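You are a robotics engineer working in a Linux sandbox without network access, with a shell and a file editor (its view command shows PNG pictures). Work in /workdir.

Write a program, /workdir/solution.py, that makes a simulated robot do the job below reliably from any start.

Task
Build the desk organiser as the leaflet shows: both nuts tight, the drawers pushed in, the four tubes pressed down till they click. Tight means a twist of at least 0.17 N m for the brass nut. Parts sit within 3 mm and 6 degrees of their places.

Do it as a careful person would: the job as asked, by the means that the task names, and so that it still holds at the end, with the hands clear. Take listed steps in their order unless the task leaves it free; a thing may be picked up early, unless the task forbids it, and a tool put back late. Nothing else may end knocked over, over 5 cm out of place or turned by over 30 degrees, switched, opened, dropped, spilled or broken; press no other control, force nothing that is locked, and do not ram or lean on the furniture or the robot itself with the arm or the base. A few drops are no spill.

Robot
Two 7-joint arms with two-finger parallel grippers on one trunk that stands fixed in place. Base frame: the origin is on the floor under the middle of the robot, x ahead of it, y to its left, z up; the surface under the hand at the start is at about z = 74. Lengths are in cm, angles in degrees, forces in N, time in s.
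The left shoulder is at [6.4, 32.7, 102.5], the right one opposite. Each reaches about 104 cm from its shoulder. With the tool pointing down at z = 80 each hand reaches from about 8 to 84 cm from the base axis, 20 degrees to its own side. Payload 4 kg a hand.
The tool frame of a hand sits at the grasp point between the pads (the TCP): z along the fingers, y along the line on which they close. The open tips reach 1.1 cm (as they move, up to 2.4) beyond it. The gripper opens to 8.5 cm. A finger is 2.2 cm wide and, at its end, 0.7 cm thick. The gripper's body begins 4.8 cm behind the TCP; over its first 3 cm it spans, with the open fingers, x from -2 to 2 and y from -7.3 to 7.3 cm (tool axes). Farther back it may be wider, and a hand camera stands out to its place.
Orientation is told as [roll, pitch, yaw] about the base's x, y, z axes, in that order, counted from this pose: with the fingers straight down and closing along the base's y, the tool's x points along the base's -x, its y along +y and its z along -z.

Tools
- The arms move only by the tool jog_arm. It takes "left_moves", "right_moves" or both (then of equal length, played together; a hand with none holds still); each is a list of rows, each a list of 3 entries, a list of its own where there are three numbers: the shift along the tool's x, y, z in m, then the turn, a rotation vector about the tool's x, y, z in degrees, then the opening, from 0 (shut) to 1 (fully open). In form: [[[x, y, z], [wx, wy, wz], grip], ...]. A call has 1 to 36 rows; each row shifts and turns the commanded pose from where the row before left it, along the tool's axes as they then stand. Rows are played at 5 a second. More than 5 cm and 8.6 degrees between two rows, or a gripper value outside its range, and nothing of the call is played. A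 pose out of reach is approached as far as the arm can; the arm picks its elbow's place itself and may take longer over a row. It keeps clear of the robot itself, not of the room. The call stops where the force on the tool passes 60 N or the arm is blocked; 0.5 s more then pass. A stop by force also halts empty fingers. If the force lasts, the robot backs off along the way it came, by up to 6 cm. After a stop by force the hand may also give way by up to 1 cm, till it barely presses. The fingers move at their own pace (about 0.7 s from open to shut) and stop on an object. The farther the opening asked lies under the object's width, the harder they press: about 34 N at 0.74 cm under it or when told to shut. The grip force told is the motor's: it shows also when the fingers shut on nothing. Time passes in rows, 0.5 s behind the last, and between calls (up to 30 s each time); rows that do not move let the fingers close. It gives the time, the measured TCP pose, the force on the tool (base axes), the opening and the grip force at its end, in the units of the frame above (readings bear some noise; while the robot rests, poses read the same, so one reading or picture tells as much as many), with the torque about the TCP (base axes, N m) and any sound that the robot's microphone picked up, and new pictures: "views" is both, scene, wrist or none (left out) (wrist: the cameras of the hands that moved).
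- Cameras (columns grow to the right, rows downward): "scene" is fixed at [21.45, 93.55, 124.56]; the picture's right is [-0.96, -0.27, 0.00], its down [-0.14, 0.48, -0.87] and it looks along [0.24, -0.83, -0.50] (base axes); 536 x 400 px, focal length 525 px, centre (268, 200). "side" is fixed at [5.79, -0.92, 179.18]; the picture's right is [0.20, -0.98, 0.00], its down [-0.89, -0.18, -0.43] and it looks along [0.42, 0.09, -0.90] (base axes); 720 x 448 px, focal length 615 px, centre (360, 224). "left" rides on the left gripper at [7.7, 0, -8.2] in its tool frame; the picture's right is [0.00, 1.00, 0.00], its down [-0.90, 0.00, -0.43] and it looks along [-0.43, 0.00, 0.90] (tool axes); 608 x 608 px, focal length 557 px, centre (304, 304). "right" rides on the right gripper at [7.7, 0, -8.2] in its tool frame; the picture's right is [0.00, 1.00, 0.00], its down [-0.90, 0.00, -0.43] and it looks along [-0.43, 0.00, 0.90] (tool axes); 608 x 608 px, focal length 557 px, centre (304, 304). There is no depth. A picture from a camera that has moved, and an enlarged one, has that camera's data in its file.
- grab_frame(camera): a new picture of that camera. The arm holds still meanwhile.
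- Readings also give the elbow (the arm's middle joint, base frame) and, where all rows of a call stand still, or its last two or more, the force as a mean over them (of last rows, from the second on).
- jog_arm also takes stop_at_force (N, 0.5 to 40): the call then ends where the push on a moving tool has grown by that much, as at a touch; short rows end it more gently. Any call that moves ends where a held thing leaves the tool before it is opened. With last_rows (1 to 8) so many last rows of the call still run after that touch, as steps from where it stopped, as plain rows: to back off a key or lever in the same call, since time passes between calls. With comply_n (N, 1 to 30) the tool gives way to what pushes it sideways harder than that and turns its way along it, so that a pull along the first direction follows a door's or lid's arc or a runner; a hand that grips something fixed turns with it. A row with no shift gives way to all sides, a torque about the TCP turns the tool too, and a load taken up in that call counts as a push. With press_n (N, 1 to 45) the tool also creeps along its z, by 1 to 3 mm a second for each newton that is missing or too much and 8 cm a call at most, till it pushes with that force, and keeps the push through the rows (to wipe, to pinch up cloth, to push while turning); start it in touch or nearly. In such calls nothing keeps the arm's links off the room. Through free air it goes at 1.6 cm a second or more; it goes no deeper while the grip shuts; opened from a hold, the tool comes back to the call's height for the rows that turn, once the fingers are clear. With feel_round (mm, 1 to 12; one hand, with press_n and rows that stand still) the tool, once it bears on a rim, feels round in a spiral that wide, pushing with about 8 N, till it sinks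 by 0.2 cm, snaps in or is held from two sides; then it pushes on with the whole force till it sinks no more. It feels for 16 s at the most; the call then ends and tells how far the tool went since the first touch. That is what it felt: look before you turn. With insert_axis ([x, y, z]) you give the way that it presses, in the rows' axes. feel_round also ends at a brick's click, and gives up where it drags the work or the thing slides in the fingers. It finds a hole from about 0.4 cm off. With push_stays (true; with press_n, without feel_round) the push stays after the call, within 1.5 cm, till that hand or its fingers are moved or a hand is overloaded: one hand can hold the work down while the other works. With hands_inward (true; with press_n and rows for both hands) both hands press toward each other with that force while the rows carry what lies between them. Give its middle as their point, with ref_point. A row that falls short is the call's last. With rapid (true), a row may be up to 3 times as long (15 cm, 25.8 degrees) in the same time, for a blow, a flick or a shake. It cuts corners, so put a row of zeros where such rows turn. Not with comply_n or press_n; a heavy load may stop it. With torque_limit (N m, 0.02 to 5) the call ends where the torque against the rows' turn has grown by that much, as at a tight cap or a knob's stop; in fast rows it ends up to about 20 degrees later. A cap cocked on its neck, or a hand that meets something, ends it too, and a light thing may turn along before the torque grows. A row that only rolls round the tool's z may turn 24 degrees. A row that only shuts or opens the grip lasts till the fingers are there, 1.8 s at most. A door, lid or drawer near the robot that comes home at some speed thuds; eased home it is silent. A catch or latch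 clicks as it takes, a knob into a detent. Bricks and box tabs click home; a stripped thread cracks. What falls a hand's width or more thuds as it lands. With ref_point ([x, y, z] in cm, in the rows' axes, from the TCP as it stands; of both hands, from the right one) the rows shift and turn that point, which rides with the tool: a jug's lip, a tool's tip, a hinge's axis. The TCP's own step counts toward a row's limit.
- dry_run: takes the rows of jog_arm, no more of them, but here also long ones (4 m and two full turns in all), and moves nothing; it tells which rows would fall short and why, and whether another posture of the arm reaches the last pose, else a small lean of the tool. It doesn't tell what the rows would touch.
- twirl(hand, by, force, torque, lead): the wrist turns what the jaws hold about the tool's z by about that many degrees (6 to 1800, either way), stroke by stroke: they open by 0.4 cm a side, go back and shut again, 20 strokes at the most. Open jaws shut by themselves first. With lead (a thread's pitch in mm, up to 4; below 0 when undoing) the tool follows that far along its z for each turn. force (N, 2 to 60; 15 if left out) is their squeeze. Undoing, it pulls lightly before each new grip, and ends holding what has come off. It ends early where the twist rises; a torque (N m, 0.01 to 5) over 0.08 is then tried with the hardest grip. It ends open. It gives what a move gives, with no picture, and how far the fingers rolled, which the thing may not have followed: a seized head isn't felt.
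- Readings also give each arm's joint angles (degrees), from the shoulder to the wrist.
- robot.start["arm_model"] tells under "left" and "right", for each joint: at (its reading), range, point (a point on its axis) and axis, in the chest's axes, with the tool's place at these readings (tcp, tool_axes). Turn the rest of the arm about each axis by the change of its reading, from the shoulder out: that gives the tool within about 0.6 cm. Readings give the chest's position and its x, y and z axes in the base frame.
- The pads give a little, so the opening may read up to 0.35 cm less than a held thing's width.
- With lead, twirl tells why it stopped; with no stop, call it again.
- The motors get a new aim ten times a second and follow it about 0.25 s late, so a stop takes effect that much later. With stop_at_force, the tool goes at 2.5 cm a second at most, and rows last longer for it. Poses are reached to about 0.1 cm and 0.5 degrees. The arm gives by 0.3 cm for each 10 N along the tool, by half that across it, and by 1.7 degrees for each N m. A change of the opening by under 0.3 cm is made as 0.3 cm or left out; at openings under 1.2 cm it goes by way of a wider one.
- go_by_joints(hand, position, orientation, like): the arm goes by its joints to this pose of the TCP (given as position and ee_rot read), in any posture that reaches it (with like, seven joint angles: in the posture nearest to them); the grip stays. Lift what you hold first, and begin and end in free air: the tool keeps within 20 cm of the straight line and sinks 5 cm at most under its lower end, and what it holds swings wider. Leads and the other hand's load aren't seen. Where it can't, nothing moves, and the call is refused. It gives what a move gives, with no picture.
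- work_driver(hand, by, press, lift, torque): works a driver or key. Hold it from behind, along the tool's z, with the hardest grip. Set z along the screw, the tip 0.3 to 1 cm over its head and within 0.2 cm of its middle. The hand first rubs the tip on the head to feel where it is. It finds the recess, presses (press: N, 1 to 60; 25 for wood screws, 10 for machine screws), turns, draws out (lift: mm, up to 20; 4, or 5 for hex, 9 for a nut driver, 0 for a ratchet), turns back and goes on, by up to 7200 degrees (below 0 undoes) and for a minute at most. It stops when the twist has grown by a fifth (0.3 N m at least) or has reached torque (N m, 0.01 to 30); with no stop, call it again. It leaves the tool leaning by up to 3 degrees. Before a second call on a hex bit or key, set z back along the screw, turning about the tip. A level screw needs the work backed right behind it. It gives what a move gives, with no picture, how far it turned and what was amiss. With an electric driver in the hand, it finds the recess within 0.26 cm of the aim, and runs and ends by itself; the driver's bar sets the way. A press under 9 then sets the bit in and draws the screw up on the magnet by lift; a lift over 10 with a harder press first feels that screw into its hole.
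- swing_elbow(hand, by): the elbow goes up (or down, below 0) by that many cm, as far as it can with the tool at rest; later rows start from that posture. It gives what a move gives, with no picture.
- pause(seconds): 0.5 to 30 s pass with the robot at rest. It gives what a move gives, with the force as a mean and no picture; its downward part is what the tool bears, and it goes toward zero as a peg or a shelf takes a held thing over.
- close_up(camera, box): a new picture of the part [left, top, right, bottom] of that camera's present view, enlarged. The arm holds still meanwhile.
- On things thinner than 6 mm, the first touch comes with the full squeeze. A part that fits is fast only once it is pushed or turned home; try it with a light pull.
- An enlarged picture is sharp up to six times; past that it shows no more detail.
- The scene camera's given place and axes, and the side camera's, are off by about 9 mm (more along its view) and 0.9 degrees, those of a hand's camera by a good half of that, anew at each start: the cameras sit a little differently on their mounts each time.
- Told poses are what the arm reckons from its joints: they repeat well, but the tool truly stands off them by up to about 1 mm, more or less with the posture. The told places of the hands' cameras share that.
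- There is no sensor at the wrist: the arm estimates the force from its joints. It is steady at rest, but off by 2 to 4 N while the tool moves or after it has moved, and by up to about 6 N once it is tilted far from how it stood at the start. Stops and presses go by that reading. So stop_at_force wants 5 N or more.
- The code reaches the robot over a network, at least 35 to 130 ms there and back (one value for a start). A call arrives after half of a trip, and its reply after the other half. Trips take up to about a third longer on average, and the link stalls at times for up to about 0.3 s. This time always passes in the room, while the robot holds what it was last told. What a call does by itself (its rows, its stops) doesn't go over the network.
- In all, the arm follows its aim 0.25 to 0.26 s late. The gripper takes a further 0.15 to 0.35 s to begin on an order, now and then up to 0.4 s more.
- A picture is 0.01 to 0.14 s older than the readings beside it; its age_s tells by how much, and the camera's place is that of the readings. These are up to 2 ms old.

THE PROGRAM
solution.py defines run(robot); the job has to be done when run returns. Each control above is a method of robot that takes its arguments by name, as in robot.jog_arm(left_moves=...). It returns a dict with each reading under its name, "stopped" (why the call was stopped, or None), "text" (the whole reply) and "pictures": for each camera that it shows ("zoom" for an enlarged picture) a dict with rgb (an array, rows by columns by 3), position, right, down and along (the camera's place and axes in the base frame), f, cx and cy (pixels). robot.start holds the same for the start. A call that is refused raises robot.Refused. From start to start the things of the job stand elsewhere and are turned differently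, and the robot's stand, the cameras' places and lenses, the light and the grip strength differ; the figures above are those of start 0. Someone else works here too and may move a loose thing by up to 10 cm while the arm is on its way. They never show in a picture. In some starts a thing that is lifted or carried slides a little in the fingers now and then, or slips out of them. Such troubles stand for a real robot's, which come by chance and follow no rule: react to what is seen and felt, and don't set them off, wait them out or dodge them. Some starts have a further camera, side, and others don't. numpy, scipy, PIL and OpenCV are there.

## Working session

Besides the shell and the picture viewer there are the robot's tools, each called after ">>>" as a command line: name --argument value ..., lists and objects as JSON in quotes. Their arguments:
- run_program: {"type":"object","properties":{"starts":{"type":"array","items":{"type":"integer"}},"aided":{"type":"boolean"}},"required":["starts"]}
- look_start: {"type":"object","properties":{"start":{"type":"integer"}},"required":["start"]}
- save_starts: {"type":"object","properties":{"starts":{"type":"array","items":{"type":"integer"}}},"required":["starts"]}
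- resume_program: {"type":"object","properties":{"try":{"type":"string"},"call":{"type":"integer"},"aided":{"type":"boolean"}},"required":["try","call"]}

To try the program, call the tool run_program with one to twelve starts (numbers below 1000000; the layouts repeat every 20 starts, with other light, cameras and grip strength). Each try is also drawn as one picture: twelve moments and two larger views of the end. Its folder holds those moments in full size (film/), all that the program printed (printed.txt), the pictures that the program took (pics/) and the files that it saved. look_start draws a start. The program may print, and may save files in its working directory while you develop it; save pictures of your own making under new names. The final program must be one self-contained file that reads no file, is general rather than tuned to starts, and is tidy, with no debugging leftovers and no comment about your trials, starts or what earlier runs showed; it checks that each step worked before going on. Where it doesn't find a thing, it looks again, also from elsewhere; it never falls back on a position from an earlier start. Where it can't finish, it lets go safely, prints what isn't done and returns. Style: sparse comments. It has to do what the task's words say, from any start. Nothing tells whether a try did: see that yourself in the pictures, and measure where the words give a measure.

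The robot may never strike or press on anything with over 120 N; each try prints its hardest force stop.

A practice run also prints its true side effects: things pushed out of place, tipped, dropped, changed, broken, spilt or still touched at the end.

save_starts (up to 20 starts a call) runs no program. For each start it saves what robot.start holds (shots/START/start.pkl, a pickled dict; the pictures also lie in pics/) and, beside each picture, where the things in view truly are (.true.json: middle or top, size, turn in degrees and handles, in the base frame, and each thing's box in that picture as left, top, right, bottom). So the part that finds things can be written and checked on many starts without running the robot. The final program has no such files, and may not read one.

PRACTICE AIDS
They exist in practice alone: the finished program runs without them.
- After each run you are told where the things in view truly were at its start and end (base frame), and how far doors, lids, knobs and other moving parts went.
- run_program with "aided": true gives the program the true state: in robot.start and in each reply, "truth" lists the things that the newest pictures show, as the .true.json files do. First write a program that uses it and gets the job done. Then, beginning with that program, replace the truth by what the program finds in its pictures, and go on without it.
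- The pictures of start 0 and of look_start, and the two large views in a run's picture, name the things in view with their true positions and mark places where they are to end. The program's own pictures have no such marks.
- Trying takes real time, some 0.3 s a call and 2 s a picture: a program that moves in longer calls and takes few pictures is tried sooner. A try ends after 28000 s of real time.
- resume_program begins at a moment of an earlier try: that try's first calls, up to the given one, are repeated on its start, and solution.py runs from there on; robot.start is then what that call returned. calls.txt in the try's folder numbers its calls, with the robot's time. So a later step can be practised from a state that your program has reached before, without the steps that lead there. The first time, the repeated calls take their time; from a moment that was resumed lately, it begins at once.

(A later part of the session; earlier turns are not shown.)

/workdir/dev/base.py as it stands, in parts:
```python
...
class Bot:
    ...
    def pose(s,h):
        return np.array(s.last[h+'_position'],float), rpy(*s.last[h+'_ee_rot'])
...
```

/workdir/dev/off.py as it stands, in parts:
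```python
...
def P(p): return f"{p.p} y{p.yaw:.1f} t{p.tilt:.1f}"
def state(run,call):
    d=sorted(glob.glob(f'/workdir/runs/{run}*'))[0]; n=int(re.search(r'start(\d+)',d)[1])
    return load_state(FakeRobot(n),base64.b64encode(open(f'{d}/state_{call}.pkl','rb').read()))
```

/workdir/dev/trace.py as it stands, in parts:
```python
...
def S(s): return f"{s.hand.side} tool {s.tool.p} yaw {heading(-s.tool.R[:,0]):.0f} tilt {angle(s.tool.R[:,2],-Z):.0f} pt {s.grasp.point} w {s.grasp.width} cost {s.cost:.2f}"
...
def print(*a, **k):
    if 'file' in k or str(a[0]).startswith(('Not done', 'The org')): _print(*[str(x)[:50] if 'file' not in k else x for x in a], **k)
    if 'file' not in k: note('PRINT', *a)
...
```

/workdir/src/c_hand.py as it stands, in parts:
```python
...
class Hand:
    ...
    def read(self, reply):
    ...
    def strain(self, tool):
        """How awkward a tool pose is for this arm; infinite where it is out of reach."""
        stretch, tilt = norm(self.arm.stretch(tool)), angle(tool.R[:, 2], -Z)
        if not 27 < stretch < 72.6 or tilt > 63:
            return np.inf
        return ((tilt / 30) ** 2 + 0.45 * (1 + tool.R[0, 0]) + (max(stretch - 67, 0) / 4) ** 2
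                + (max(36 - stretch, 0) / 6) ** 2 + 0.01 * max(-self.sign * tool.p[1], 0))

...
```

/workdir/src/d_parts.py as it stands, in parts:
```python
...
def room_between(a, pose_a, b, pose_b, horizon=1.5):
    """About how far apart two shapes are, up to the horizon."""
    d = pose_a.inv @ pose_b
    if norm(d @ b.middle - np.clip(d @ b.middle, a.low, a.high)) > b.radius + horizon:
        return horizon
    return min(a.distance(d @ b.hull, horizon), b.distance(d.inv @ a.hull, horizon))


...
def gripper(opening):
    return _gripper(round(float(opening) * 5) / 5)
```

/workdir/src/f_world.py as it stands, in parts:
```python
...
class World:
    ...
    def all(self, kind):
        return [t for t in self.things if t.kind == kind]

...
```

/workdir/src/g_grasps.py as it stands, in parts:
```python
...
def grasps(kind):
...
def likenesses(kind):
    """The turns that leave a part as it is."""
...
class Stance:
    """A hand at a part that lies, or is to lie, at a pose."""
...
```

```bash
cd /workdir && cat src/h_eyes.py src/i_handling.py
```

```text
KIT = {"divider": 1, "reel": 1, "wall": 3, "cheek": 2, "drawer": 2, "blue": 1, "pink": 1, "green": 1, "yellow": 1, "nut": 2}


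class Eyes:
    """Moving about over the table, and keeping the world up to date."""

    def __init__(self, robot):
        self.robot, self.world = robot, World()
        self.hands = self.left, self.right = Hand(robot, "left"), Hand(robot, "right")
        self.floor = self.deck = self.spare = None

    def other(self, hand):
        return self.right if hand is self.left else self.left

    def headroom(self, hand, start, goal):
        """The TCP's height at which the hand and its load pass over what stands between the two poses."""
        points = gripper(hand.width).corners
        if hand.load:
            points = np.vstack([points, hand.held @ hand.load.shape.corners])
        path = [start] + between(start, goal, step=3)
        drop = max(-(points @ p.R[2]).min() for p in path)
        reach = max(9.0, np.hypot(*points[points[:, 2] > -4, :2].T).max() + 4)
        tops = [t.top for t in self.world.things if t.kind != "leaflet"
                and min(norm((p.p - t.middle)[:2]) for p in path) < t.shape.radius + reach]
        return max(tops + [self.world.table]) + drop + 2.0

    def go(self, hand, goal, then=(), alone=True):
        if alone:
            self.park(self.other(hand))
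        hand.go(goal, then, self.headroom(hand, hand.aim, goal))

    def park(self, hand):
        spot = vec(30, 46 * hand.sign, 106)
        if norm(hand.aim.p - spot) > 3:
            upright = aligning(hand.aim.R[:, 2], -Z) @ hand.aim.R
            level = tool_pose(spot, heading(-upright[:, 0]))
            try:
                self.go(hand, level, alone=False)
            except Trouble:
                self.go(hand, tool_pose(spot), alone=False)

    def look_at(self, hand, target, distance, yaw=0.0, pitch=0.0):
        self.go(hand, hand.within_reach(view_pose(target, distance, yaw, pitch), target))
        return hand.look()

    def looker(self, spot):
        """The free hand that is nearer to the spot, with its fingers out of the way."""
        hand = min(self.hands, key=lambda h: norm(h.arm.shoulder - spot) + 1000 * bool(h.load))
        hand.set_opening(FULL_OPENING)
        return hand

    def watch(self, busy, target, bearing):
        """Brings the free hand's camera to look at the busy hand's work, from about that bearing on its own side."""
        hand, options = self.other(busy), []
        for yaw, pitch, distance in itertools.product(range(20, 111, 15), (-30, -20, -10, 0), (31, 35, 39, 44)):
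            pose = view_pose(target, distance, self.floor.pose.yaw - hand.sign * yaw, pitch)
            options.append((hand.strain(pose) + ((pitch + 28) / 14) ** 2 + ((yaw - bearing) / 25) ** 2 + distance / 6, pose))
        for cost, pose in sorted(options, key=lambda o: o[0]):
            if (cost < np.inf and room_between(gripper(FULL_OPENING), pose, gripper(busy.width), busy.pose, 7) > 6
                    and self.world.room(gripper(FULL_OPENING), pose) > 1.4 and hand.can_go(pose, [], 92)):
                hand.set_opening(FULL_OPENING)
                self.go(hand, pose, alone=False)
                return hand
        raise Trouble(f"the {hand.side} camera cannot look at the work")

    def in_the_way(self, loads=True):
        """The grippers and what they hold, as blockers."""
        return ([(gripper(h.width), h.pose, 0.15) for h in self.hands]
                + [(h.load.shape, h.pose @ h.held, 0.12) for h in self.hands if h.load and loads])

    def survey(self):
        world = self.world
        world.things.clear()
        for hand in self.hands:
            hand.set_opening(FULL_OPENING)
            hand.move(hand.aim.at_height(max(hand.aim.p[2], 104)))
        self.find_floor_and_deck()
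        flats = [self.floor, self.deck]
        views = []
        for hand in self.hands:
            middle = (self.floor.middle + self.deck.middle) / 2 + vec(0, 3 * hand.sign, -3.5)
            mine = []
            for yaw, pitch in ((0, -8), (-65, 0), (-20, 25), (55, 0), (25, -15), (-40, 10), (80, 10)):
                mine.append(self.look_at(hand, middle, 36, yaw * hand.sign, pitch))
                if len(mine) >= 4:
                    hand.mount, poses, agreed = calibrate(hand.mount, mine, flats)
                    if agreed >= 4:
                        break
            else:
                raise Trouble(f"the {hand.side} camera's pictures do not agree")
            hand.white = white_of([v.rgb for v in mine])
            for thing, pose in zip(flats, poses):
                thing.pose = pose
            world.table = poses[0].p[2]
            views += self.look_over(hand)
        self.spare, self.floor.seat = self.deck.pose.p, Pose()
        world.add("leaflet", flat(*(self.floor.pose.p + 11 * X)))
        self.stock(views)

    def find_floor_and_deck(self):
        for hand, target in ((self.left, (50, 2)), (self.right, (48, -14)), (self.left, (48, 20)), (self.right, (62, 0))):
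            view = self.look_at(hand, vec(*target, self.world.table), 52, 0, 5)
            for kind in ("deck", "floor"):
                if not self.world.all(kind):
                    fits = self.world.find(kind, [view], (20, -45), (85, 45), yaws=(-45, 45), loose=True)
                    if fits and fits[0].quality > 0.62 and fits[0].count > 250:
                        self.world.add(kind, flat(*fits[0].pose.p[:2], self.world.table, fits[0].pose.yaw))
            if self.world.all("floor") and self.world.all("deck"):
                self.floor, self.deck = self.world.all("floor") + self.world.all("deck")
                return
        raise Trouble("the floor and the deck were not found")

    def look_over(self, hand):
        """Pictures of the table on the hand's side of the floor."""
        base = vec(*self.floor.pose.p[:2], self.world.table + 2)
        spots = ((-8, 28, 44, 0, 10), (-5, 31, 34, -50, 5)) if hand is self.left else ((-7, -31, 44, 0, 10), (4, -33, 44, 45, 5))
        return [self.look_at(hand, base + vec(x, y, 0), *rest) for x, y, *rest in spots]

    def stock(self, views):
        """Enters the boards and the loose parts that the pictures show."""
        middle = self.floor.pose.p[:2]
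        for low, high in (((-32, 10), (22, 52)), ((-32, -52), (22, -10))):
            pose = self.world.find_board(views, middle + low, middle + high)
            if pose:
                self.world.add("board", pose)
        for kind, count in KIT.items():
            for loose in (False, True):
                missing = count - len(self.world.all(kind))
                for fit in self.world.find(kind, views, middle - (30, 52), middle + (26, 48), count=missing, loose=loose) if missing else ():
                    self.world.add(kind, fit.pose)

    def seek(self, kind, near=None):
        """Looks for a loose part: round where it was last, then over the whole table."""
        base = self.floor.pose.p
        spots = ([] if near is None else [(near, 30)]) + [(base + vec(x, y, 0), 42) for x, y in
                                                          ((-8, 0), (-7, 29), (-8, -30), (8, -36), (8, 10), (-12, -44))]
        for spot, distance in spots:
            spot = vec(*spot[:2], self.world.table + 1)
            hand = self.looker(spot)
            views = [self.look_at(hand, spot, distance, yaw * hand.sign, 15) for yaw in (10, -50)]
            for fit in self.world.find(kind, views, spot[:2] - distance / 2, spot[:2] + distance / 2, loose=True):
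                return self.world.add(kind, fit.pose)
        raise Trouble(f"no loose {kind} is to be seen")

    def fix_base(self, view):
        """Finds the organiser again in a picture."""
        world, extra = self.world, self.in_the_way()
        fit = world.fit_organiser(self.floor.pose, [view], extra)
        if fit.support < 0.8:
            fits = [world.fit_organiser(pose, [view], extra, 0.25) for pose in shoves(view, fit.shape, self.floor.pose, fit.blockers)]
            best = max(fits + [world.fit_organiser(fit.pose, [view], extra, slack=4)], key=lambda f: f.support)
            fit = best if best.support > fit.support + 0.05 else fit
        if fit.support < 0.62 or fit.count < 20:
            raise Lost("the organiser is not where it was")
        self.move_base(fit.pose)

    def find_base(self):
        """Looks for the organiser round where it was last."""
        last, top = self.floor.pose, self.deck if self.deck.seat else self.floor
        spots = lifted(grid(last.p[:2] - 13, last.p[:2] + 13, 1.0), last.p[2])
        hand = self.looker(last.p)
        for yaw, pitch in ((0, 5), (45, 10), (-45, 10)):
            view = self.look_at(hand, last.p + 3 * Z, 44, yaw, pitch)
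            found = search(view, top.shape, top.seat, last.yaw + np.arange(-35, 36, 3.5), spots, 1.0)
            fits = [self.world.fit_organiser(pose @ top.seat.inv, [view], reach=0.8) for _, pose in found[:4]]
            fit = max(fits, key=lambda f: f.support, default=None)
            if fit and fit.support > 0.72:
                return self.move_base(self.world.fit_organiser(fit.pose, [view]).pose)
        raise Trouble("the organiser is not to be seen")

    def move_base(self, pose):
        self.floor.pose = pose
        for thing in self.world.things:
            if thing.seat:
                thing.pose = pose @ thing.seat


class Handler(Eyes):
    """Taking parts, passing them from hand to hand and setting them down."""

    def __init__(self, robot):
        super().__init__(robot)
        self.planner = Planner(self.world, self.hands)

    def confirm(self, thing, pose, views):
        fit = self.world.refit(thing.kind, pose, views, [thing])
        if fit.support < 0.75:
            fit = max(fit, self.world.refit(thing.kind, pose, views[-1:], [thing]), key=lambda f: f.support)
        if fit.support < 0.55 or fit.colour < 0.4:
            self.world.things.remove(thing)
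            self.seek(thing.kind, thing.middle)
            raise Trouble(f"the {thing.kind} is not where it was")
        thing.pose = fit.pose
        return fit.pose

    def pick(self, thing, stance, later):
        hand, grasp = stance.hand, stance.grasp
        hand.set_opening(grasp.opening)
        self.go(hand, stance.hover, later)
        views = [hand.look()]
        pose = self.confirm(thing, stance.pose, views)
        hand.move((pose @ grasp.tool).along(-3.0))
        views.append(hand.look())
        pose = self.confirm(thing, pose, views)
        self.grip(hand, thing, grasp, pose)
        self.world.things.remove(thing)
        hand.move(hand.aim.up(1.5), step=0.5)

    def grip(self, hand, thing, grasp, pose):
        tool = pose @ grasp.tool
        hand.move(tool.along(-2.6))
        hand.touch(tool, 8, 0.5)
        if hand.pose.gap(tool)[0] > 0.3:
            raise Trouble(f"the fingers met something on their way to the {thing.kind}")
        hand.set_opening(0)
        if abs(hand.width - grasp.width) > 0.3:
            hand.set_opening(grasp.opening)
            raise Trouble(f"the fingers missed the {thing.kind}")
        held = hand.pose.inv @ pose
        R = aligning(held.R @ grasp.tool.R[:, 1], Y) @ held.R
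        hand.load, hand.grasp, hand.held = thing, grasp, Pose(held @ grasp.point * (1, 0, 1) - R @ grasp.point, R)

    def put_off(self, hand):
        """Enters the held part among the things on the table."""
        thing, hand.load = hand.load, None
        thing.pose = hand.pose @ hand.held
        self.world.things.append(thing)
        return thing

    def let_go(self, hand):
        hand.set_opening(hand.grasp.opening)
        hand.move(hand.aim.along(-HOVER))

    def feel_hold(self, hand, view, doubt=0.0):
        """Finds how the part sits in the fingers; tells whether it has slid or turned between the pads."""
        own = norm(view.tool.p - hand.pose.p) < 1
        tool = view.tool if own else hand.pose
        shape, pose, point = hand.load.shape, tool @ hand.held, hand.grasp.point
        blockers = [] if own else self.in_the_way(loads=False) + self.world.blockers()

        def fitted(start, down, swing):
            about = np.eye(6)
            about[:3, 3:] = -np.radians(np.cross(np.eye(3), point))
            prior = spread(vec(0.1, 0.06, down) + doubt, (0.7, swing, 0.5), (tool.inv @ start).R.T)
            if hand.load.kind in ROUND:
                prior[3:, 3:] += 10 * np.outer(ROUND[hand.load.kind], ROUND[hand.load.kind])
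            return Fit(shape, start, [view], about.T @ prior @ about, blockers, 0.25 + doubt)

        stayed = fitted(pose, 0.07, 1.5)
        fits = [fitted(p, 0.25, 4) for p in slides(view, shape, pose, point, tool, blockers)]
        fits = [f for f in fits if f.support > stayed.support + 0.06
                and (not own or (f.pose @ point - pose @ point) @ tool.R[:, 2] > -0.06)]
        fit = max(fits, key=lambda f: f.support, default=stayed)
        if fit.support < 0.5:
            raise Trouble(f"the {hand.load.kind} is not made out in the fingers")
        hand.held = tool.inv @ fit.pose
        return fit is not stayed

    def look_at_hold(self, hand, target):
        """Lets the other hand's camera see the held part from the side, with the organiser as the mark."""
        view, base = self.watch(hand, target, 70).look(), self.floor.pose
        self.fix_base(view)
        shift = base @ self.floor.pose.inv
        if norm(shift @ target - target) < 0.4:
            view.tool, view.camera = shift @ view.tool, shift @ view.camera
            self.move_base(base)
            self.feel_hold(hand, view)
        else:
            self.feel_hold(hand, view, 0.1)

    def pass_on(self, give, take, later):
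        giver, taker = give.hand, take.hand
        thing = giver.load
        self.go(giver, give.tool, [give.hover])
        self.feel_hold(giver, giver.look())
        taker.set_opening(take.grasp.opening)
        pose = giver.pose @ giver.held @ give.pose.inv @ take.pose
        self.go(taker, (pose @ take.grasp.tool).along(-HOVER - 4), later, alone=False)
        views = []
        for back in (HOVER, 3.0):
            taker.move((pose @ take.grasp.tool).along(-back))
            views.append(taker.look())
            fit = self.world.fit(thing.kind, pose, views, extra=self.in_the_way(loads=False), slack=2)
            if fit.support < 0.5:
                raise Trouble(f"the {thing.kind} is not seen in the other hand")
            pose = fit.pose
        self.grip(taker, thing, take.grasp, pose)
        giver.load = None
        giver.set_opening(give.grasp.opening)
        giver.move(giver.aim.along(-HOVER - 3))

    def set_down(self, hand, place):
        self.go(hand, place.tool.up(3), [place.tool, place.hover])
        self.feel_hold(hand, hand.look())
        below = (place.pose @ hand.load.shape.corners)[:, 2].min()
        low = min((hand.aim @ hand.held @ hand.load.shape.corners)[:, 2].min() - below,
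                  (hand.aim @ gripper(hand.width).corners)[:, 2].min() - self.world.table - 0.05)
        hand.move(hand.aim.up(1.0 - low))
        hand.touch(hand.aim.up(-1.0), 7)
        self.put_off(hand)
        self.let_go(hand)

    def free_spots(self, thing):
        """Places on the bare table in front of the organiser with room for the thing and the fingers, nearest first."""
        spots = sorted(grid((-6, -12), (4, 12), 2) + self.spare[:2], key=lambda s: norm((s - self.spare[:2]) * (2, 1)))
        points = np.vstack([circle(r * (thing.shape.radius + 2), n=16) for r in (0.3, 0.65, 1)])
        return [s for s in spots if all(clearance(t.shape.prisms, t.pose.inv @ lifted(points + s, self.world.table + 0.6)).min() > 0.5
                                        for t in self.world.things if t is not thing)]

    def layings(self, thing):
        """For each way to rest, from upright on, poses on the free table."""
        for rest in sorted((r[0] for r in RESTS[thing.kind] if not r[3]), key=lambda r: r.tilt):
            yield [flat(*spot, self.world.table, yaw) @ rest for spot in self.free_spots(thing)[:2]
                   for yaw in (range(0, 360, 45) if rest.tilt or thing.kind != "nut" else (0,))]

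    def put_away(self, hand):
        """Sets the held part down where it came from or on the free table."""
        thing = hand.load
        pose = hand.aim @ hand.held
        low = (pose @ thing.shape.corners)[:, 2].min() - self.world.table
        as_held = [Pose((*spot, pose.p[2] - low), pose.R) for spot in self.free_spots(thing)[:3]]
        for goals in [[thing.pose], *self.layings(thing), as_held]:
            for place in self.planner.stances(thing.kind, goals, hand, hand.grasp, []):
                return self.set_down(hand, place)
        raise Trouble(f"there is no place to set the {thing.kind} down")

    def relay(self, thing, picks):
        """Sets a part down on the free table, nearer to upright, to take it anew."""
        for goals in self.layings(thing):
            for pick, place in self.planner.direct(thing, picks, goals, fine=False)[:8]:
                later = [pick.tool, pick.tool.up(HOVER), place.tool.up(HOVER), place.tool, place.hover]
                if pick.hand.can_go(pick.hover, later, 92):
                    self.pick(thing, pick, later)
                    return self.set_down(pick.hand, place)
        raise Trouble(f"no way to hold the {thing.kind} was found")
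```

```bash
cd /workdir; ls dev tmp | head -120; cat dev/trace.py dev/off.py dev/rr.py dev/sm.py dev/resume.sh; cat tmp/t6.py
```

```text
dev:
base.py
dbg.py
ed.py
geo1.py
lg.sh
lib.py
make.sh
mont.py
off.py
resume.sh
rr.py
sm.py
summ.py
trace.py
truth.py
v3.py

tmp:
_res.py
a.png
b.png
cal0.pkl
cal0b.pkl
colours.pkl
e1.py
geo2.py
h_builder_old.py
k.pkl
scenes.png
summ.txt
t.py
t2.py
t3.py
t5.py
t6.py
x.py


# ---- dev only ----
import pickle, time, traceback, os
np.set_printoptions(precision=2, suppress=True, linewidth=200)
LOG = open('log.txt', 'w')
T0 = time.process_time()
NOW = {'t': 0, 'calls': 0, 'pic': 0}
def note(*a):
    print(f"[{NOW['t']:.0f} c{NOW['calls']} cpu{time.process_time()-T0:.0f}]", *a, file=LOG, flush=True)
def P(p): return f"{p.p} y{p.yaw:.1f} t{p.tilt:.1f}"
class Spy:
    def __init__(s, r): s.r = r; s.start = r.start; s.Refused = r.Refused
    def __getattr__(s, name):
        def f(**k):
            NOW['calls'] += 1
            try: r = getattr(s.r, name)(**k)
            except s.r.Refused as e:
                note('REFUSED', name, e); raise
            NOW['t'] = r.get('t', NOW['t']) or NOW['t']
            side = k.get('hand') or ('left' if 'left_moves' in k else 'right')
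            extra = [l for l in r['text'].split('\n') if l.strip() and not l.startswith(('stops so far', 't:', 'left_', 'right_', 'chest', 'left joints', 'right joints'))]
            extra = [l.replace("the force on the tool changed by as much as was asked; the commanded pose now lies on the row's line, as far along as the tool got", 'FORCE') for l in extra]
            opts = {a: b for a, b in k.items() if not a.endswith('_moves') and a not in ('like', 'position', 'orientation', 'hand')}
            if name == 'grab_frame': pass
            elif name == 'dry_run':
                if 'fall short' in r['text']: note('    dry', side, r['text'][:150].replace('\n', ' '))
            else:
                n = len(k.get(side + '_moves', []))
                note('   ' + ('!' if opts or extra else ' '), name[:5], side[0], n, opts or '', np.array(r[side + '_position']), np.array(r[side + '_ee_rot']), 'F', np.array(r[side + '_force']), 'w', r[side + '_width'], r[side + '_finger_force'],
                     'q', np.round(r[side + '_joint angles']).astype(int) if name != 'jog_arm' or n > 8 else '', extra or '')
            return r
        return f
VIEWS = []
_look = Hand.look
def look(self):
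    v = _look(self); v.n = NOW['pic'] = len(VIEWS)
    VIEWS.append(dict(side=self.side, tool=(v.tool.p, v.tool.R), width=self.width, call=NOW['calls'], f=v.f, t=NOW['t']))
    cv2.imwrite(f'v{v.n:03d}.png', v.rgb[..., ::-1]); note('  look', v.n, self.side, P(v.tool))
    return v
Hand.look = look
class _K(dict):
    def __missing__(s, k): return 'organiser'
KINDS = _K({id(s): k for k, s in SHAPES.items()})
FITS = []
def keep(fit, tag, before=None):
    FITS.append(dict(tag=tag, kind=KINDS[id(fit.shape)], pose=(fit.pose.p, fit.pose.R), views=[v.n for v in fit.views], cams=[(v.camera.p, v.camera.R) for v in fit.views], q=fit.quality, before=before and (before.p, before.R), members=[(KINDS[id(s)], p.p, p.R) for s, p in fit.shape.members],
                     blockers=[(KINDS[id(s)] if id(s) in KINDS else round(2 * s.prisms[5].outline[:, 0].min(), 1), p.p, p.R, m) for s, p, m in fit.blockers]))
    note('  FIT', len(FITS) - 1, tag, KINDS[id(fit.shape)], [v.n for v in fit.views], P(fit.pose), f'q{fit.quality:.2f} s{fit.support:.2f} c{fit.colour:.2f} n{fit.count}', '' if before is None else f'd{before.offset(fit.pose)}')
def wrapm(cls, name, after=None, before=None):
    if not hasattr(cls, name): return
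    g = getattr(cls, name)
    def f(self, *a, **k):
        c = before(self, *a, **k) if before else None
        r = g(self, *a, **k)
        if after: after(self, r, c, *a, **k)
        return r
    setattr(cls, name, f)
INFIND = [0]
def _b(s, *a, **k): INFIND[0] += 1
def _a(s, r, c, kind, *a, **k):
    INFIND[0] -= 1
    for f in r: keep(f, 'find')
    if not r: note('  find', kind, 'nothing')
wrapm(World, 'find', _a, _b)
wrapm(World, 'fit', lambda s, r, c, kind, pose, *a, **k: INFIND[0] or keep(r, 'fit', pose))
def _a2(s, r, c, kind, pose, *a, **k):
    INFIND[0] -= 1; INFIND[0] or keep(r, 'refit', pose)
wrapm(World, 'refit', _a2, _b)
RECENT = []
wrapm(Fit, '__init__', lambda s, r, c, *a, **k: (RECENT.append(s), RECENT.__delitem__(slice(0, -8))))
def _held(s, r, c, hand, view, *a, **k):
    f = min(RECENT, key=lambda f: norm((hand.pose @ hand.held).offset(f.pose)))
    keep(f, 'SLID' if r else 'held', hand.pose @ c); note('     in tool', Pose(hand.held @ hand.grasp.point).p, turn_of(hand.held.R @ hand.grasp.tool.R), [round(g.support, 2) for g in RECENT[-5:]])
wrapm(Builder, 'feel_hold', _held, lambda s, hand, *a, **k: hand.held)
wrapm(World, 'fit_organiser', lambda s, r, c, pose, *a, **k: keep(r, 'base', pose))
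wrapm(Builder, 'measure', lambda s, r, c, job, *a: note('     off', job.name, r[1].p, turn_of(r[1].R)))
wrapm(Builder, 'aim', lambda s, r, c, *a: note('     goal', r.p))
def U(p): return p and (p.p.tolist(), p.R.tolist())
def save_state(s):
    st = dict(table=s.world.table, spare=list(s.spare), things=[(t.kind, U(t.pose), U(t.seat)) for t in s.world.things],
              jobs=[s.world.things.index(j.thing) if j.thing in s.world.things else None for j in s.jobs], done=[(j.done, j.turned) for j in s.jobs],
              hands=[(U(h.mount), list(h.white), U(h.aim), h.opening) for h in s.hands], model=s.robot.start['arm_model'])
    pickle.dump(st, open(f"state_{NOW['calls']}.pkl", 'wb'))
def load_state(robot, blob):
    import base64
    st = pickle.loads(base64.b64decode(blob)); V = lambda u: u and Pose(*u)
    if 'arm_model' not in robot.start: robot.start['arm_model'] = st['model']
    s = Builder(robot); s.world.table, s.spare = st['table'], np.array(st['spare'])
    for k, p, seat in st['things']: s.world.add(k, V(p)).seat = V(seat)
    s.floor, s.deck = s.world.all('floor')[0], s.world.all('deck')[0]; s.floor.seat = Pose()
    for j, i, d in zip(s.jobs, st['jobs'], st['done']): j.thing, (j.done, j.turned) = (None if i is None else s.world.things[i]), (d if isinstance(d, tuple) else (d, 0))
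    for j in s.jobs: j.checked = bool(j.thing)
    for h, (m, w, aim, o) in zip(s.hands, st['hands']): h.mount, h.white, h.aim, h.opening = V(m), np.array(w), V(aim), o
    return s
wrapm(Builder, 'install', None, lambda s, job: (note('=== JOB', job.name), save_state(s)))
def S(s): return f"{s.hand.side} tool {s.tool.p} yaw {heading(-s.tool.R[:,0]):.0f} tilt {angle(s.tool.R[:,2],-Z):.0f} pt {s.grasp.point} w {s.grasp.width} cost {s.cost:.2f}"
wrapm(Builder, 'pick', None, lambda s, t, st, *a: note(' PICK', t.kind, S(st)))
wrapm(Builder, 'build_in', None, lambda s, h, st, *a: note(' PLACE', S(st)))
wrapm(Builder, 'set_down', None, lambda s, h, st=None, *a: note(' SETDOWN', st and S(st)))
wrapm(Builder, 'pass_on', None, lambda s, a, b, *c: note(' PASS', S(a), '->', S(b)))
_cal = calibrate
def calibrate(m, v, t):
    r = _cal(m, v, t); note('CAL', CAMERA.offset(r[0]), [P(p) for p in r[1]], r[2]); return r
_print = print
def print(*a, **k):
    if 'file' in k or str(a[0]).startswith(('Not done', 'The org')): _print(*[str(x)[:50] if 'file' not in k else x for x in a], **k)
    if 'file' not in k: note('PRINT', *a)
_init = Builder.__init__
B = []
def init(self, robot):
    _init(self, robot); B.append(self)
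Builder.__init__ = init
_run = run
def run(robot):
    try: (DEV if 'DEV' in globals() else _run)(Spy(robot))
    except Exception:
        note(traceback.format_exc()); _print(traceback.format_exc().strip().split('\n')[-1])
    finally:
        note('END'); pickle.dump(dict(views=VIEWS, fits=FITS, mounts={h.side: (h.mount.p, h.mount.R, h.white) for h in B[0].hands}), open('trace.pkl', 'wb'))
# offline: B=state('015_start104',174) gives a Builder on a fake robot
exec(open('/workdir/dev/rr.py').read())
import base64,re
class FakeRobot:
    class Refused(Exception): pass
    def __init__(s,n): s.start=pickle.load(open(f'/workdir/shots/{n%20}/start.pkl','rb'))
_t=open('/workdir/dev/trace.py').read()
exec(_t[_t.index('def load_state'):_t.index("wrapm(Builder, 'install'")])
exec(_t[_t.index('def S(s)'):_t.index("wrapm(Builder, 'pick'")])
def P(p): return f"{p.p} y{p.yaw:.1f} t{p.tilt:.1f}"
def state(run,call):
    d=sorted(glob.glob(f'/workdir/runs/{run}*'))[0]; n=int(re.search(r'start(\d+)',d)[1])
    return load_state(FakeRobot(n),base64.b64encode(open(f'{d}/state_{call}.pkl','rb').read()))
# load a run: R=load('runs/006_start0'); R.view(n)
exec(open('/workdir/dev/lib.py').read())
from PIL import Image
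class Run:
    def __init__(s,d):
        if not d.startswith('runs'): d=sorted(glob.glob(f'/workdir/runs/{d}*'))[0]
        s.d=d; s.t=pickle.load(open(d+'/trace.pkl','rb'))
    def view(s,n):
        v=s.t['views'][n]; p,R,white=s.t['mounts'][v['side']]
        tool=Pose(*v['tool']); ax=tool.R@CAMERA.R
        rgb=np.array(Image.open(f'{s.d}/v{n:03d}.png').convert('RGB'))
        w=View(dict(rgb=rgb,right=ax[:,0],down=ax[:,1],along=ax[:,2],f=v['f'],cx=304,cy=304),tool.p,Pose(p,R),v['width'],white); w.n=n; w.side=v['side']
        return w
    def fit(s,i,k=-1,up=2,crop=True):
        f=s.t['fits'][i]; v=s.view(f['views'][k]); v.camera=Pose(*f['cams'][k]); pose=Pose(*f['pose'])
        shape=SHAPES.get(f['kind'])
        if shape is None:
            ms=[(k,SHAPES[k],Pose(p,R)) for k,p,R in f['members']]; pl=("floor", "wall", "deck", "cheek", "divider")
            shape=Assembly([m[1:] for m in ms if m[0] in pl],[m[1:] for m in ms if m[0] not in pl]); shape.corners=shape.edges[:,:3]
        im=overlay(v,[(shape,pose)],[(SHAPES.get(k) or gripper(k),Pose(p,R),m) for k,p,R,m in f['blockers']],up)
        if crop:
            u=v.project(pose@shape.corners)*up; a=np.clip(u.min(0)-30,0,608*up).astype(int); b=np.clip(u.max(0)+30,0,608*up).astype(int)
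            if (b-a).min()>10: im=im[a[1]:b[1],a[0]:b[0]]
        return (f"{i} {f['tag']} {f['kind']} q{f['q']:.2f}",im)
# sm.py RUN [-v] [-n MAXERR]: very brief log; without -v only the jobs with something unusual
import sys,glob,re
V='-v' in sys.argv; N=int(sys.argv[sys.argv.index('-n')+1]) if '-n' in sys.argv else 4
for d in sorted(glob.glob(f'/workdir/runs/{sys.argv[1]}*')):
    jobs=[['survey:',False,[]]]; last=''; errs=0
    for l in open(d+'/log.txt'):
        j=jobs[-1]; out=j[2]
        m=re.match(r'\[(\d+) c(\d+) cpu(\d+)\] *(.*)',l)
        if not m:
            if re.match(r'\S*(Error|Trouble|Lost|Dropped)',l) or (l.startswith('  File') and ', in f' not in l): out.append(l.strip().replace('File "solution.py", ','')[:150]); j[1]=True
            continue
        t,c,cpu,x=m.groups(); x=re.sub(r' +',' ',x).replace('[ ','[').replace(' ]',']')
        if x.startswith('END'): last+=f' END {t}s cpu{cpu}'
        elif x.startswith(('PRINT Not done','PRINT The org')): last=x[6:50]
        elif errs>=N: continue
        elif x.startswith('==='): jobs.append([f'[c{c}] {x[8:]}:',False,[]])
        elif x.startswith(('PICK','PLACE','SETDOWN')): m=re.match(r'(\w+) .*?(left|right) .*yaw (\S+) tilt (\d+).*cost (\S+)',x); out.append(f'{m[1].lower()}({m[2][0]} y{m[3]} t{m[4]} c{m[5]})' if m else x[:30])
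        elif x.startswith('PASS'): out.append('PASS')
        elif x.startswith('PRINT'): out.append(f'!!c{c} {x[6:].split(": ",1)[-1]} |'); j[1]=True; errs+=1
        elif x.startswith('FIT'):
            m=re.match(r'FIT (\d+) (\w+) (\w+) .* q(\S+) s(\S+) c(\S+) n(\d+)',x)
            if m[2]=='SLID' or float(m[5])<0.7 or (float(m[6])<0.6 and m[2]!='base'):
                if not (out and out[-1].startswith('<') and len(out)>1 and out[-2].startswith('<')): out.append(f'<{m[1]} {m[2]} {m[3][:5]} s{m[5]} c{m[6]} n{m[7]}>')
                j[1]=True
        elif x.startswith('off'):
            v=[float(a) for a in re.findall(r'-?\d+\.\d*',x)]
            if V or (abs(v[1])>0.12 or max(map(abs,v[3:]))>1.5 or ('drawer' not in x and abs(v[0])>0.16) or ('nut' not in x and abs(v[2])>0.15)): out.append('off'+x[x.index('['):]); j[1]=True
        elif 'twirl' in x[:10]: m=re.search(r"'torque': ([\d.]+).*rolled: (\S+)'",x); out.append(f"tw{m[2][:-2]}"+('T' if 'rose' in x else '')+(x[x.index('stopped'):][:80] if 'stopped' in x and 'rose to the torque' not in x else ''))
        elif 'go_by' in x[:10]: out.append('J')
        elif 'feel_round' in x: out.append('FEEL'+''.join(re.findall(r'touch: (\[.*?\])',x))); j[1]=True
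        elif 'heard' in x: h=re.findall(r"heard: ([^']*)",x)[0]; out.append(h.upper()); j[1]|=h!='snap'
        elif "['" in x and 'FORCE' not in x: out.append(x[x.index("['"):][:100]); j[1]=True
        elif x.startswith('REFUSED'): out.append('REF')
    print('#',d.split('/')[-1],last)
    for n,u,o in jobs:
        if u or V: print('  ',n,' '.join(o))
#!/bin/bash
# resume.sh RUNPREFIX CALL [extra.py]: solution.py that goes on from a saved state
cd /workdir
f=$(ls runs/$1*/state_$2.pkl | head -1)
{ echo "BLOB = '$(base64 -w0 $f)'"; if [ -n "$3" ]; then cat $3; else echo "def DEV(robot):
    NOW['calls'] = $2
    b = load_state(robot, BLOB); b.assemble(); b.leave()"; fi; } > tmp/_res.py
dev/make.sh tmp/_res.py
exec(open('dev/off.py').read())
B=state('015_start104',174)
nut=[t for t in B.world.all('nut') if not t.seat][0]; print(P(nut.pose))
for g in grasps('nut'): print(round(angle(g.tool.R[:,2],-Z)), end=' ')
picks=B.planner.picks(nut); print(); [print(S(p)) for p in picks]
print(B.free_spots(nut)[:3])
for goals in B.layings(nut): print(len(goals),goals[0].tilt,[(S(a),S(b)) for a,b in B.planner.direct(nut,picks,goals,fine=False)[:1]])
```

```bash
cd /workdir && python tmp/t6.py; cat tmp/summ.txt | cut -c1-260 | head -70
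```

```text
[40.18 48.16 76.81] y-0.0 t179.9
0 0 15 15 35 35 45 45 55 55 127 127 135 135 
[array([39.94, 11.  ]), array([39.94,  9.  ]), array([39.94, 13.  ])]
16 0.00011459665254114654 []
16 90.0 []
16 179.99988540334746 []
== 0 ['scene', 'right', 'left', 'side'] [44.46, 31.25, 109.65] [0.0, 0.0, 0.1] [45.39, -7.41, 107.45] [0.0, 0.0, 0.0] [-0.01, -0.01, 102.47] [('scene', 525.2, (400, 536)), ('right', 557.3, (608, 608)), ('left', 557.3, (608, 608)), ('side', 615.4, (448, 720))]
    brass nut [39.2, 38.5, 76.0] [2.4, 2.4, 1.4] -10.0 0 [75.3, 76.7] 
    brass nut [40.9, 50.7, 76.0] [2.4, 2.4, 1.4] -67.0 0 [75.3, 76.7] 
    forked cheek [46.5, 43.4, 77.1] [0.6, 4.4, 5.2] -95.0 0 [74.5, 79.7] 
    forked cheek [46.9, 47.8, 77.1] [0.6, 4.4, 5.2] -95.0 0 [74.5, 79.7] 
    handled deck [40.0, 11.0, 77.9] [27.0, 11.0, 7.9] -90.0 0 [74.0, 81.9] 
    little drawer [37.8, -25.2, 77.2] [9.1, 10.4, 3.9] -9.0 0 [75.3, 79.2] 
    little drawer [43.4, -11.0, 77.2] [9.1, 10.4, 3.9] -88.0 0 [75.3, 79.2] 
    note divider [56.9, 31.3, 78.6] [0.6, 9.6, 8.3] -95.0 0 [74.5, 82.8] 
    organiser floor [55.6, 11.0, 77.6] [27.0, 12.7, 7.3] -90.0 0 [74.0, 81.3] 
    pencil tube [53.6, -33.9, 75.5] [3.0, 3.0, 6.8] 149.0 91 [73.9, 77.0] 
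    pencil tube [58.0, -8.1, 79.4] [3.0, 3.0, 9.8] 92.0 0 [74.5, 84.3] 
    pencil tube [58.5, -19.3, 79.4] [3.0, 3.0, 9.8] 92.0 0 [74.5, 84.3] 
    side wall [57.5, 37.8, 77.4] [0.6, 10.0, 5.8] -95.0 0 [74.5, 80.3] 
    side wall [57.9, 42.3, 77.4] [0.6, 10.0, 5.8] -95.0 0 [74.5, 80.3] 
    side wall [58.4, 46.8, 77.4] [0.6, 10.0, 5.8] -95.0 0 [74.5, 80.3] 
    tape reel [44.7, 34.5, 76.9] [3.9, 4.8, 4.8] -95.0 0 [74.5, 79.3] 
== 1 ['scene', 'right', 'left', 'side'] [49.15, 23.18, 106.02] [0.0, 0.0, 0.0] [49.56, -22.29, 101.04] [0.0, 0.0, 0.1] [0.0, 0.01, 102.48] [('scene', 492.3, (400, 536)), ('right', 557.3, (608, 608)), ('left', 557.3, (608, 608)), ('side', 452.2, (448, 720))]
    brass nut [43.6, 40.1, 76.0] [2.4, 2.4, 1.4] 16.0 0 [75.3, 76.7] 
    brass nut [45.7, 29.5, 76.0] [2.4, 2.4, 1.4] 168.0 0 [75.3, 76.7] 
    forked cheek [49.7, 37.6, 77.1] [0.6, 4.4, 5.2] -89.0 0 [74.5, 79.7] 
    forked cheek [49.8, 33.1, 77.1] [0.6, 4.4, 5.2] -89.0 0 [74.5, 79.7] 
    handled deck [45.0, 1.0, 77.9] [27.0, 11.0, 7.9] -90.0 0 [74.0, 81.9] 
    little drawer [46.0, -23.0, 77.2] [9.1, 10.4, 3.9] -112.0 0 [75.3, 79.2] 
    little drawer [54.2, -37.5, 77.2] [9.1, 10.4, 3.9] -71.0 0 [75.3, 79.2] 
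    note divider [61.6, 22.3, 78.6] [0.6, 9.6, 8.3] -89.0 0 [74.5, 82.8] 
    organiser floor [59.6, -0.5, 77.6] [27.0, 12.7, 7.3] -92.0 0 [74.0, 81.3] 
    pencil tube [64.8, -20.0, 79.4] [3.0, 3.0, 9.8] 92.0 0 [74.5, 84.3] 
    pencil tube [65.0, -25.6, 77.9] [3.0, 3.0, 6.8] 92.0 0 [74.5, 81.3] 
    pencil tube [65.2, -31.2, 79.4] [3.0, 3.0, 9.8] 92.0 0 [74.5, 84.3] 
    side wall [61.2, 37.8, 77.4] [0.6, 10.0, 5.8] -89.0 0 [74.5, 80.3] 
    side wall [61.3, 33.3, 77.4] [0.6, 10.0, 5.8] -89.0 0 [74.5, 80.3] 
    side wall [61.4, 28.8, 77.4] [0.6, 10.0, 5.8] -89.0 0 [74.5, 80.3] 
    tape reel [49.0, 24.1, 76.9] [3.9, 4.8, 4.8] -89.0 0 [74.5, 79.3] 
== 2 ['scene', 'right', 'left', 'side'] [50.62, 19.69, 99.53] [0.0, 0.0, 0.0] [50.65, -19.64, 100.19] [0.0, 0.0, 0.1] [0.01, -0.01, 102.47] [('scene', 549.5, (400, 536)), ('right', 557.3, (608, 608)), ('left', 557.3, (608, 608)), ('side', 615.4, (448, 720))]
    brass nut [47.7, 29.3, 76.0] [2.4, 2.4, 1.4] 93.0 0 [75.3, 76.7] 
    brass nut [48.8, 37.0, 76.0] [2.4, 2.4, 1.4] 84.0 0 [75.3, 76.7] 
    forked cheek [54.9, 36.7, 77.1] [0.6, 4.4, 5.2] -87.0 0 [74.5, 79.7] 
    forked cheek [55.1, 32.2, 77.1] [0.6, 4.4, 5.2] -87.0 0 [74.5, 79.7] 
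    handled deck [50.0, 1.0, 77.9] [27.0, 11.0, 7.9] -90.0 0 [74.0, 81.9] 
    little drawer [52.4, -38.3, 77.2] [9.1, 10.4, 3.9] 106.0 0 [75.3, 79.2] 
    little drawer [55.2, -22.9, 77.2] [9.1, 10.4, 3.9] -86.0 0 [75.3, 79.2] 
    note divider [67.1, 21.7, 78.6] [0.6, 9.6, 8.3] -87.0 0 [74.5, 82.8] 
    organiser floor [65.7, 1.0, 77.6] [27.0, 12.7, 7.3] -90.0 0 [74.0, 81.3] 
    pencil tube [69.7, -19.6, 79.4] [3.0, 3.0, 9.8] 94.0 0 [74.5, 84.3] 
    pencil tube [70.1, -25.2, 77.9] [3.0, 3.0, 6.8] 94.0 0 [74.5, 81.3] 
    pencil tube [70.4, -30.8, 79.4] [3.0, 3.0, 9.8] 94.0 0 [74.5, 84.3] 
    side wall [66.3, 37.2, 77.4] [0.6, 10.0, 5.8] -87.0 0 [74.5, 80.3] 
    side wall [66.6, 32.7, 77.4] [0.6, 10.0, 5.8] -87.0 0 [74.5, 80.3] 
    side wall [66.8, 28.2, 77.4] [0.6, 10.0, 5.8] -87.0 0 [74.5, 80.3] 
    tape reel [54.5, 23.1, 76.9] [3.9, 4.8, 4.8] -87.0 0 [74.5, 79.3] 
== 3 ['scene', 'right', 'left', 'side'] [49.77, 30.23, 103.97] [0.0, -0.1, 0.2] [51.2, -18.15, 102.67] [0.1, 0.0, 0.1] [0.01, 0.0, 102.49] [('scene', 490.4, (400, 536)), ('right', 557.3, (608, 608)), ('left', 557.3, (608, 608)), ('side', 446.1, (448, 720))]
    brass nut [43.0, 29.9, 76.0] [2.4, 2.4, 1.4] -109.0 0 [75.3, 76.7] 
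    brass nut [44.7, 34.6, 76.0] [2.4, 2.4, 1.4] -154.0 0 [75.3, 76.7] 
    forked cheek [49.9, 33.8, 77.1] [0.6, 4.4, 5.2] -97.0 0 [74.5, 79.7] 
    forked cheek [50.5, 38.2, 77.1] [0.6, 4.4, 5.2] -97.0 0 [74.5, 79.7] 
    handled deck [45.0, 1.0, 77.9] [27.0, 11.0, 7.9] -90.0 0 [74.0, 81.9] 
    little drawer [42.2, -23.7, 77.2] [9.1, 10.4, 3.9] -116.0 0 [75.3, 79.2] 
    little drawer [54.3, -37.3, 77.2] [9.1, 10.4, 3.9] -37.0 0 [75.3, 79.2] 
    note divider [60.0, 21.4, 78.6] [0.6, 9.6, 8.3] -97.0 0 [74.5, 82.8] 
    organiser floor [60.6, 1.0, 77.6] [27.0, 12.7, 7.3] -90.0 0 [74.0, 81.3] 
    pencil tube [62.3, -19.4, 79.4] [3.0, 3.0, 9.8] 97.0 0 [74.5, 84.3] 
    pencil tube [63.0, -24.9, 77.9] [3.0, 3.0, 6.8] 97.0 0 [74.5, 81.3] 
    pencil tube [75.9, -29.6, 75.5] [3.0, 3.0, 9.8] 96.0 90 [73.8, 77.2] 
    side wall [60.8, 27.9, 77.4] [0.6, 10.0, 5.8] -97.0 0 [74.5, 80.3] 
    side wall [61.3, 32.4, 77.4] [0.6, 10.0, 5.8] -97.0 0 [74.5, 80.3] 
    side wall [61.9, 36.8, 77.4] [0.6, 10.0, 5.8] -97.0 0 [74.5, 80.3] 
    tape reel [47.8, 24.9, 76.9] [3.9, 4.8, 4.8] -97.0 0 [74.5, 79.3] 
== 4 ['scene', 'right', 'left', 'side'] [41.47, 35.13, 109.89] [0.0, -0.1, 0.0] [37.54, -2.08, 105.89] [0.1, 0.0, 0.1] [0.01, 0.0, 102.47] [('scene', 549.5, (400, 536)), ('right', 557.3, (608, 608)), ('left', 557.3, (608, 608)), ('side', 431.1, (448, 720))]
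    brass nut [39.0, 40.9, 76.0] [2.4, 2.4, 1.4] 91.0 0 [75.3, 76.7] 
```

```bash
cd /workdir && cat > tmp/t6.py <<'E'
exec(open('dev/off.py').read())
B=state('015_start104',174)
nut=[t for t in B.world.all('nut') if not t.seat][0]; print(P(nut.pose), B.world.table)
for g in grasps('nut')[-4:]:
    for like in likenesses('nut')[::4]:
        s=Stance(B.left,g,nut.pose@like,0)
        sh=gripper(g.width)
        print(S(s)[:70], round(B.left.strain(s.tool),2), round((s.tool@sh.corners)[:,2].min()-75.3,2), sorted((round(room_between(sh,s.tool,t.shape,t.pose),2),t.kind) for t in B.world.things if t is not nut)[:2])
E
python tmp/t6.py; grep -A3 -E "^== (6|14|17) " tmp/summ.txt | cut -c1-120
```

```text
[40.18 48.16 76.81] y-0.0 t179.9 73.99595594445024
left tool [42.35 48.16 76.64] yaw 180 tilt 53 pt [0.  0.  0.9] w 2.45  3.85 -1.15 [(-1.31, 'leaflet'), (-1.11, 'cheek')]
left tool [41.27 46.28 76.64] yaw 120 tilt 53 pt [0.  0.  0.9] w 2.45  3.71 -1.13 [(-2.1, 'reel'), (-1.2, 'cheek')]
left tool [39.1  46.28 76.64] yaw 60 tilt 53 pt [0.  0.  0.9] w 2.45 c inf -1.12 [(-0.64, 'board'), (1.45, 'cheek')]
left tool [38.01 48.16 76.64] yaw 0 tilt 53 pt [0.  0.  0.9] w 2.45 co inf -1.11 [(-0.64, 'board'), (1.5, 'blue')]
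left tool [39.1  50.04 76.64] yaw -60 tilt 53 pt [0.  0.  0.9] w 2.45  3.43 -1.13 [(-0.64, 'board'), (1.46, 'cheek')]
left tool [41.27 50.04 76.64] yaw -120 tilt 53 pt [0.  0.  0.9] w 2.45 3.71 -1.15 [(-0.64, 'board'), (0.22, 'cheek')]
left tool [42.35 48.16 76.64] yaw -0 tilt 53 pt [0.  0.  0.9] w 2.45 c 3.31 -0.94 [(-1.26, 'leaflet'), (-1.11, 'cheek')]
left tool [41.27 46.28 76.64] yaw -60 tilt 53 pt [0.  0.  0.9] w 2.45  3.44 -0.94 [(-1.2, 'cheek'), (-0.74, 'reel')]
left tool [39.1  46.28 76.64] yaw -120 tilt 53 pt [0.  0.  0.9] w 2.45 inf -0.94 [(-0.64, 'board'), (1.45, 'cheek')]
left tool [38.01 48.16 76.64] yaw -180 tilt 53 pt [0.  0.  0.9] w 2.45 inf -0.94 [(-0.64, 'board'), (1.5, 'blue')]
left tool [39.1  50.04 76.64] yaw 120 tilt 53 pt [0.  0.  0.9] w 2.45  3.71 -0.94 [(-0.63, 'board'), (1.46, 'cheek')]
left tool [41.27 50.04 76.64] yaw 60 tilt 53 pt [0.  0.  0.9] w 2.45 c 3.44 -0.94 [(-0.63, 'board'), (0.22, 'cheek')]
left tool [42.23 48.16 76.93] yaw 180 tilt 45 pt [0.  0.  0.9] w 2.45  3.02 -0.79 [(-0.73, 'cheek'), (-0.62, 'board')]
left tool [41.21 46.39 76.94] yaw 120 tilt 45 pt [0.  0.  0.9] w 2.45  2.86 -0.79 [(-1.74, 'reel'), (-0.69, 'cheek')]
left tool [39.16 46.39 76.94] yaw 60 tilt 45 pt [0.  0.  0.9] w 2.45 c inf -0.79 [(-0.62, 'board'), (1.45, 'cheek')]
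left tool [38.14 48.16 76.94] yaw 0 tilt 45 pt [0.  0.  0.9] w 2.45 co inf -0.79 [(-0.62, 'board'), (1.5, 'blue')]
left tool [39.16 49.93 76.94] yaw -60 tilt 45 pt [0.  0.  0.9] w 2.45  2.54 -0.79 [(-0.62, 'board'), (1.46, 'cheek')]
left tool [41.21 49.93 76.93] yaw -120 tilt 45 pt [0.  0.  0.9] w 2.45 2.86 -0.79 [(-0.62, 'board'), (-0.1, 'cheek')]
left tool [42.23 48.16 76.93] yaw -0 tilt 45 pt [0.  0.  0.9] w 2.45 c 2.39 -0.79 [(-0.73, 'cheek'), (-0.62, 'board')]
left tool [41.21 46.39 76.94] yaw -60 tilt 45 pt [0.  0.  0.9] w 2.45  2.54 -0.79 [(-0.69, 'cheek'), (-0.62, 'board')]
left tool [39.16 46.39 76.94] yaw -120 tilt 45 pt [0.  0.  0.9] w 2.45 inf -0.79 [(-0.62, 'board'), (1.45, 'cheek')]
left tool [38.14 48.16 76.94] yaw -180 tilt 45 pt [0.  0.  0.9] w 2.45 inf -0.79 [(-0.62, 'board'), (1.5, 'blue')]
left tool [39.16 49.93 76.94] yaw 120 tilt 45 pt [0.  0.  0.9] w 2.45  2.86 -0.79 [(-0.62, 'board'), (1.46, 'cheek')]
left tool [41.21 49.93 76.93] yaw 60 tilt 45 pt [0.  0.  0.9] w 2.45 c 2.55 -0.79 [(-0.62, 'board'), (-0.1, 'cheek')]
== 6 ['scene', 'right', 'left', 'side'] [51.08, 18.45, 101.83] [0.0, 0.1, 0.0] [46.7, -27.79, 108.82] [0.0, -0.1, 0.0] [
    brass nut [35.1, 30.1, 76.0] [2.4, 2.4, 1.4] 9.0 0 [75.3, 76.7] 
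    brass nut [50.4, 32.2, 75.3] [2.4, 2.4, 1.4] -179.0 90 [73.7, 76.8] 
    forked cheek [40.0, 23.5, 77.1] [0.6, 4.4, 5.2] -90.0 0 [74.5, 79.7] 
--
== 14 ['scene', 'right', 'left', 'side'] [47.52, 40.97, 106.79] [0.0, -0.1, 0.0] [37.29, -4.96, 104.34] [0.0, 0.0, 0.0] 
    brass nut [43.3, 51.5, 75.2] [2.4, 2.4, 1.4] -6.0 90 [73.6, 76.9] 
    brass nut [52.9, 39.0, 76.0] [2.4, 2.4, 1.4] -29.0 0 [75.3, 76.7] 
    forked cheek [50.6, 42.7, 77.1] [0.6, 4.4, 5.2] -89.0 0 [74.5, 79.7] 
--
== 17 ['scene', 'right', 'left', 'side'] [50.5, 20.13, 103.59] [0.0, 0.0, 0.0] [49.64, -22.14, 106.01] [0.0, 0.0, 0.0] [
    brass nut [34.3, 30.7, 76.0] [2.4, 2.4, 1.4] 58.0 0 [75.3, 76.7] 
    brass nut [43.5, 39.2, 74.7] [2.4, 2.4, 1.4] 177.0 180 [74.0, 75.4] 
    forked cheek [41.8, 28.4, 77.1] [0.6, 4.4, 5.2] -95.0 0 [74.5, 79.7] 
```

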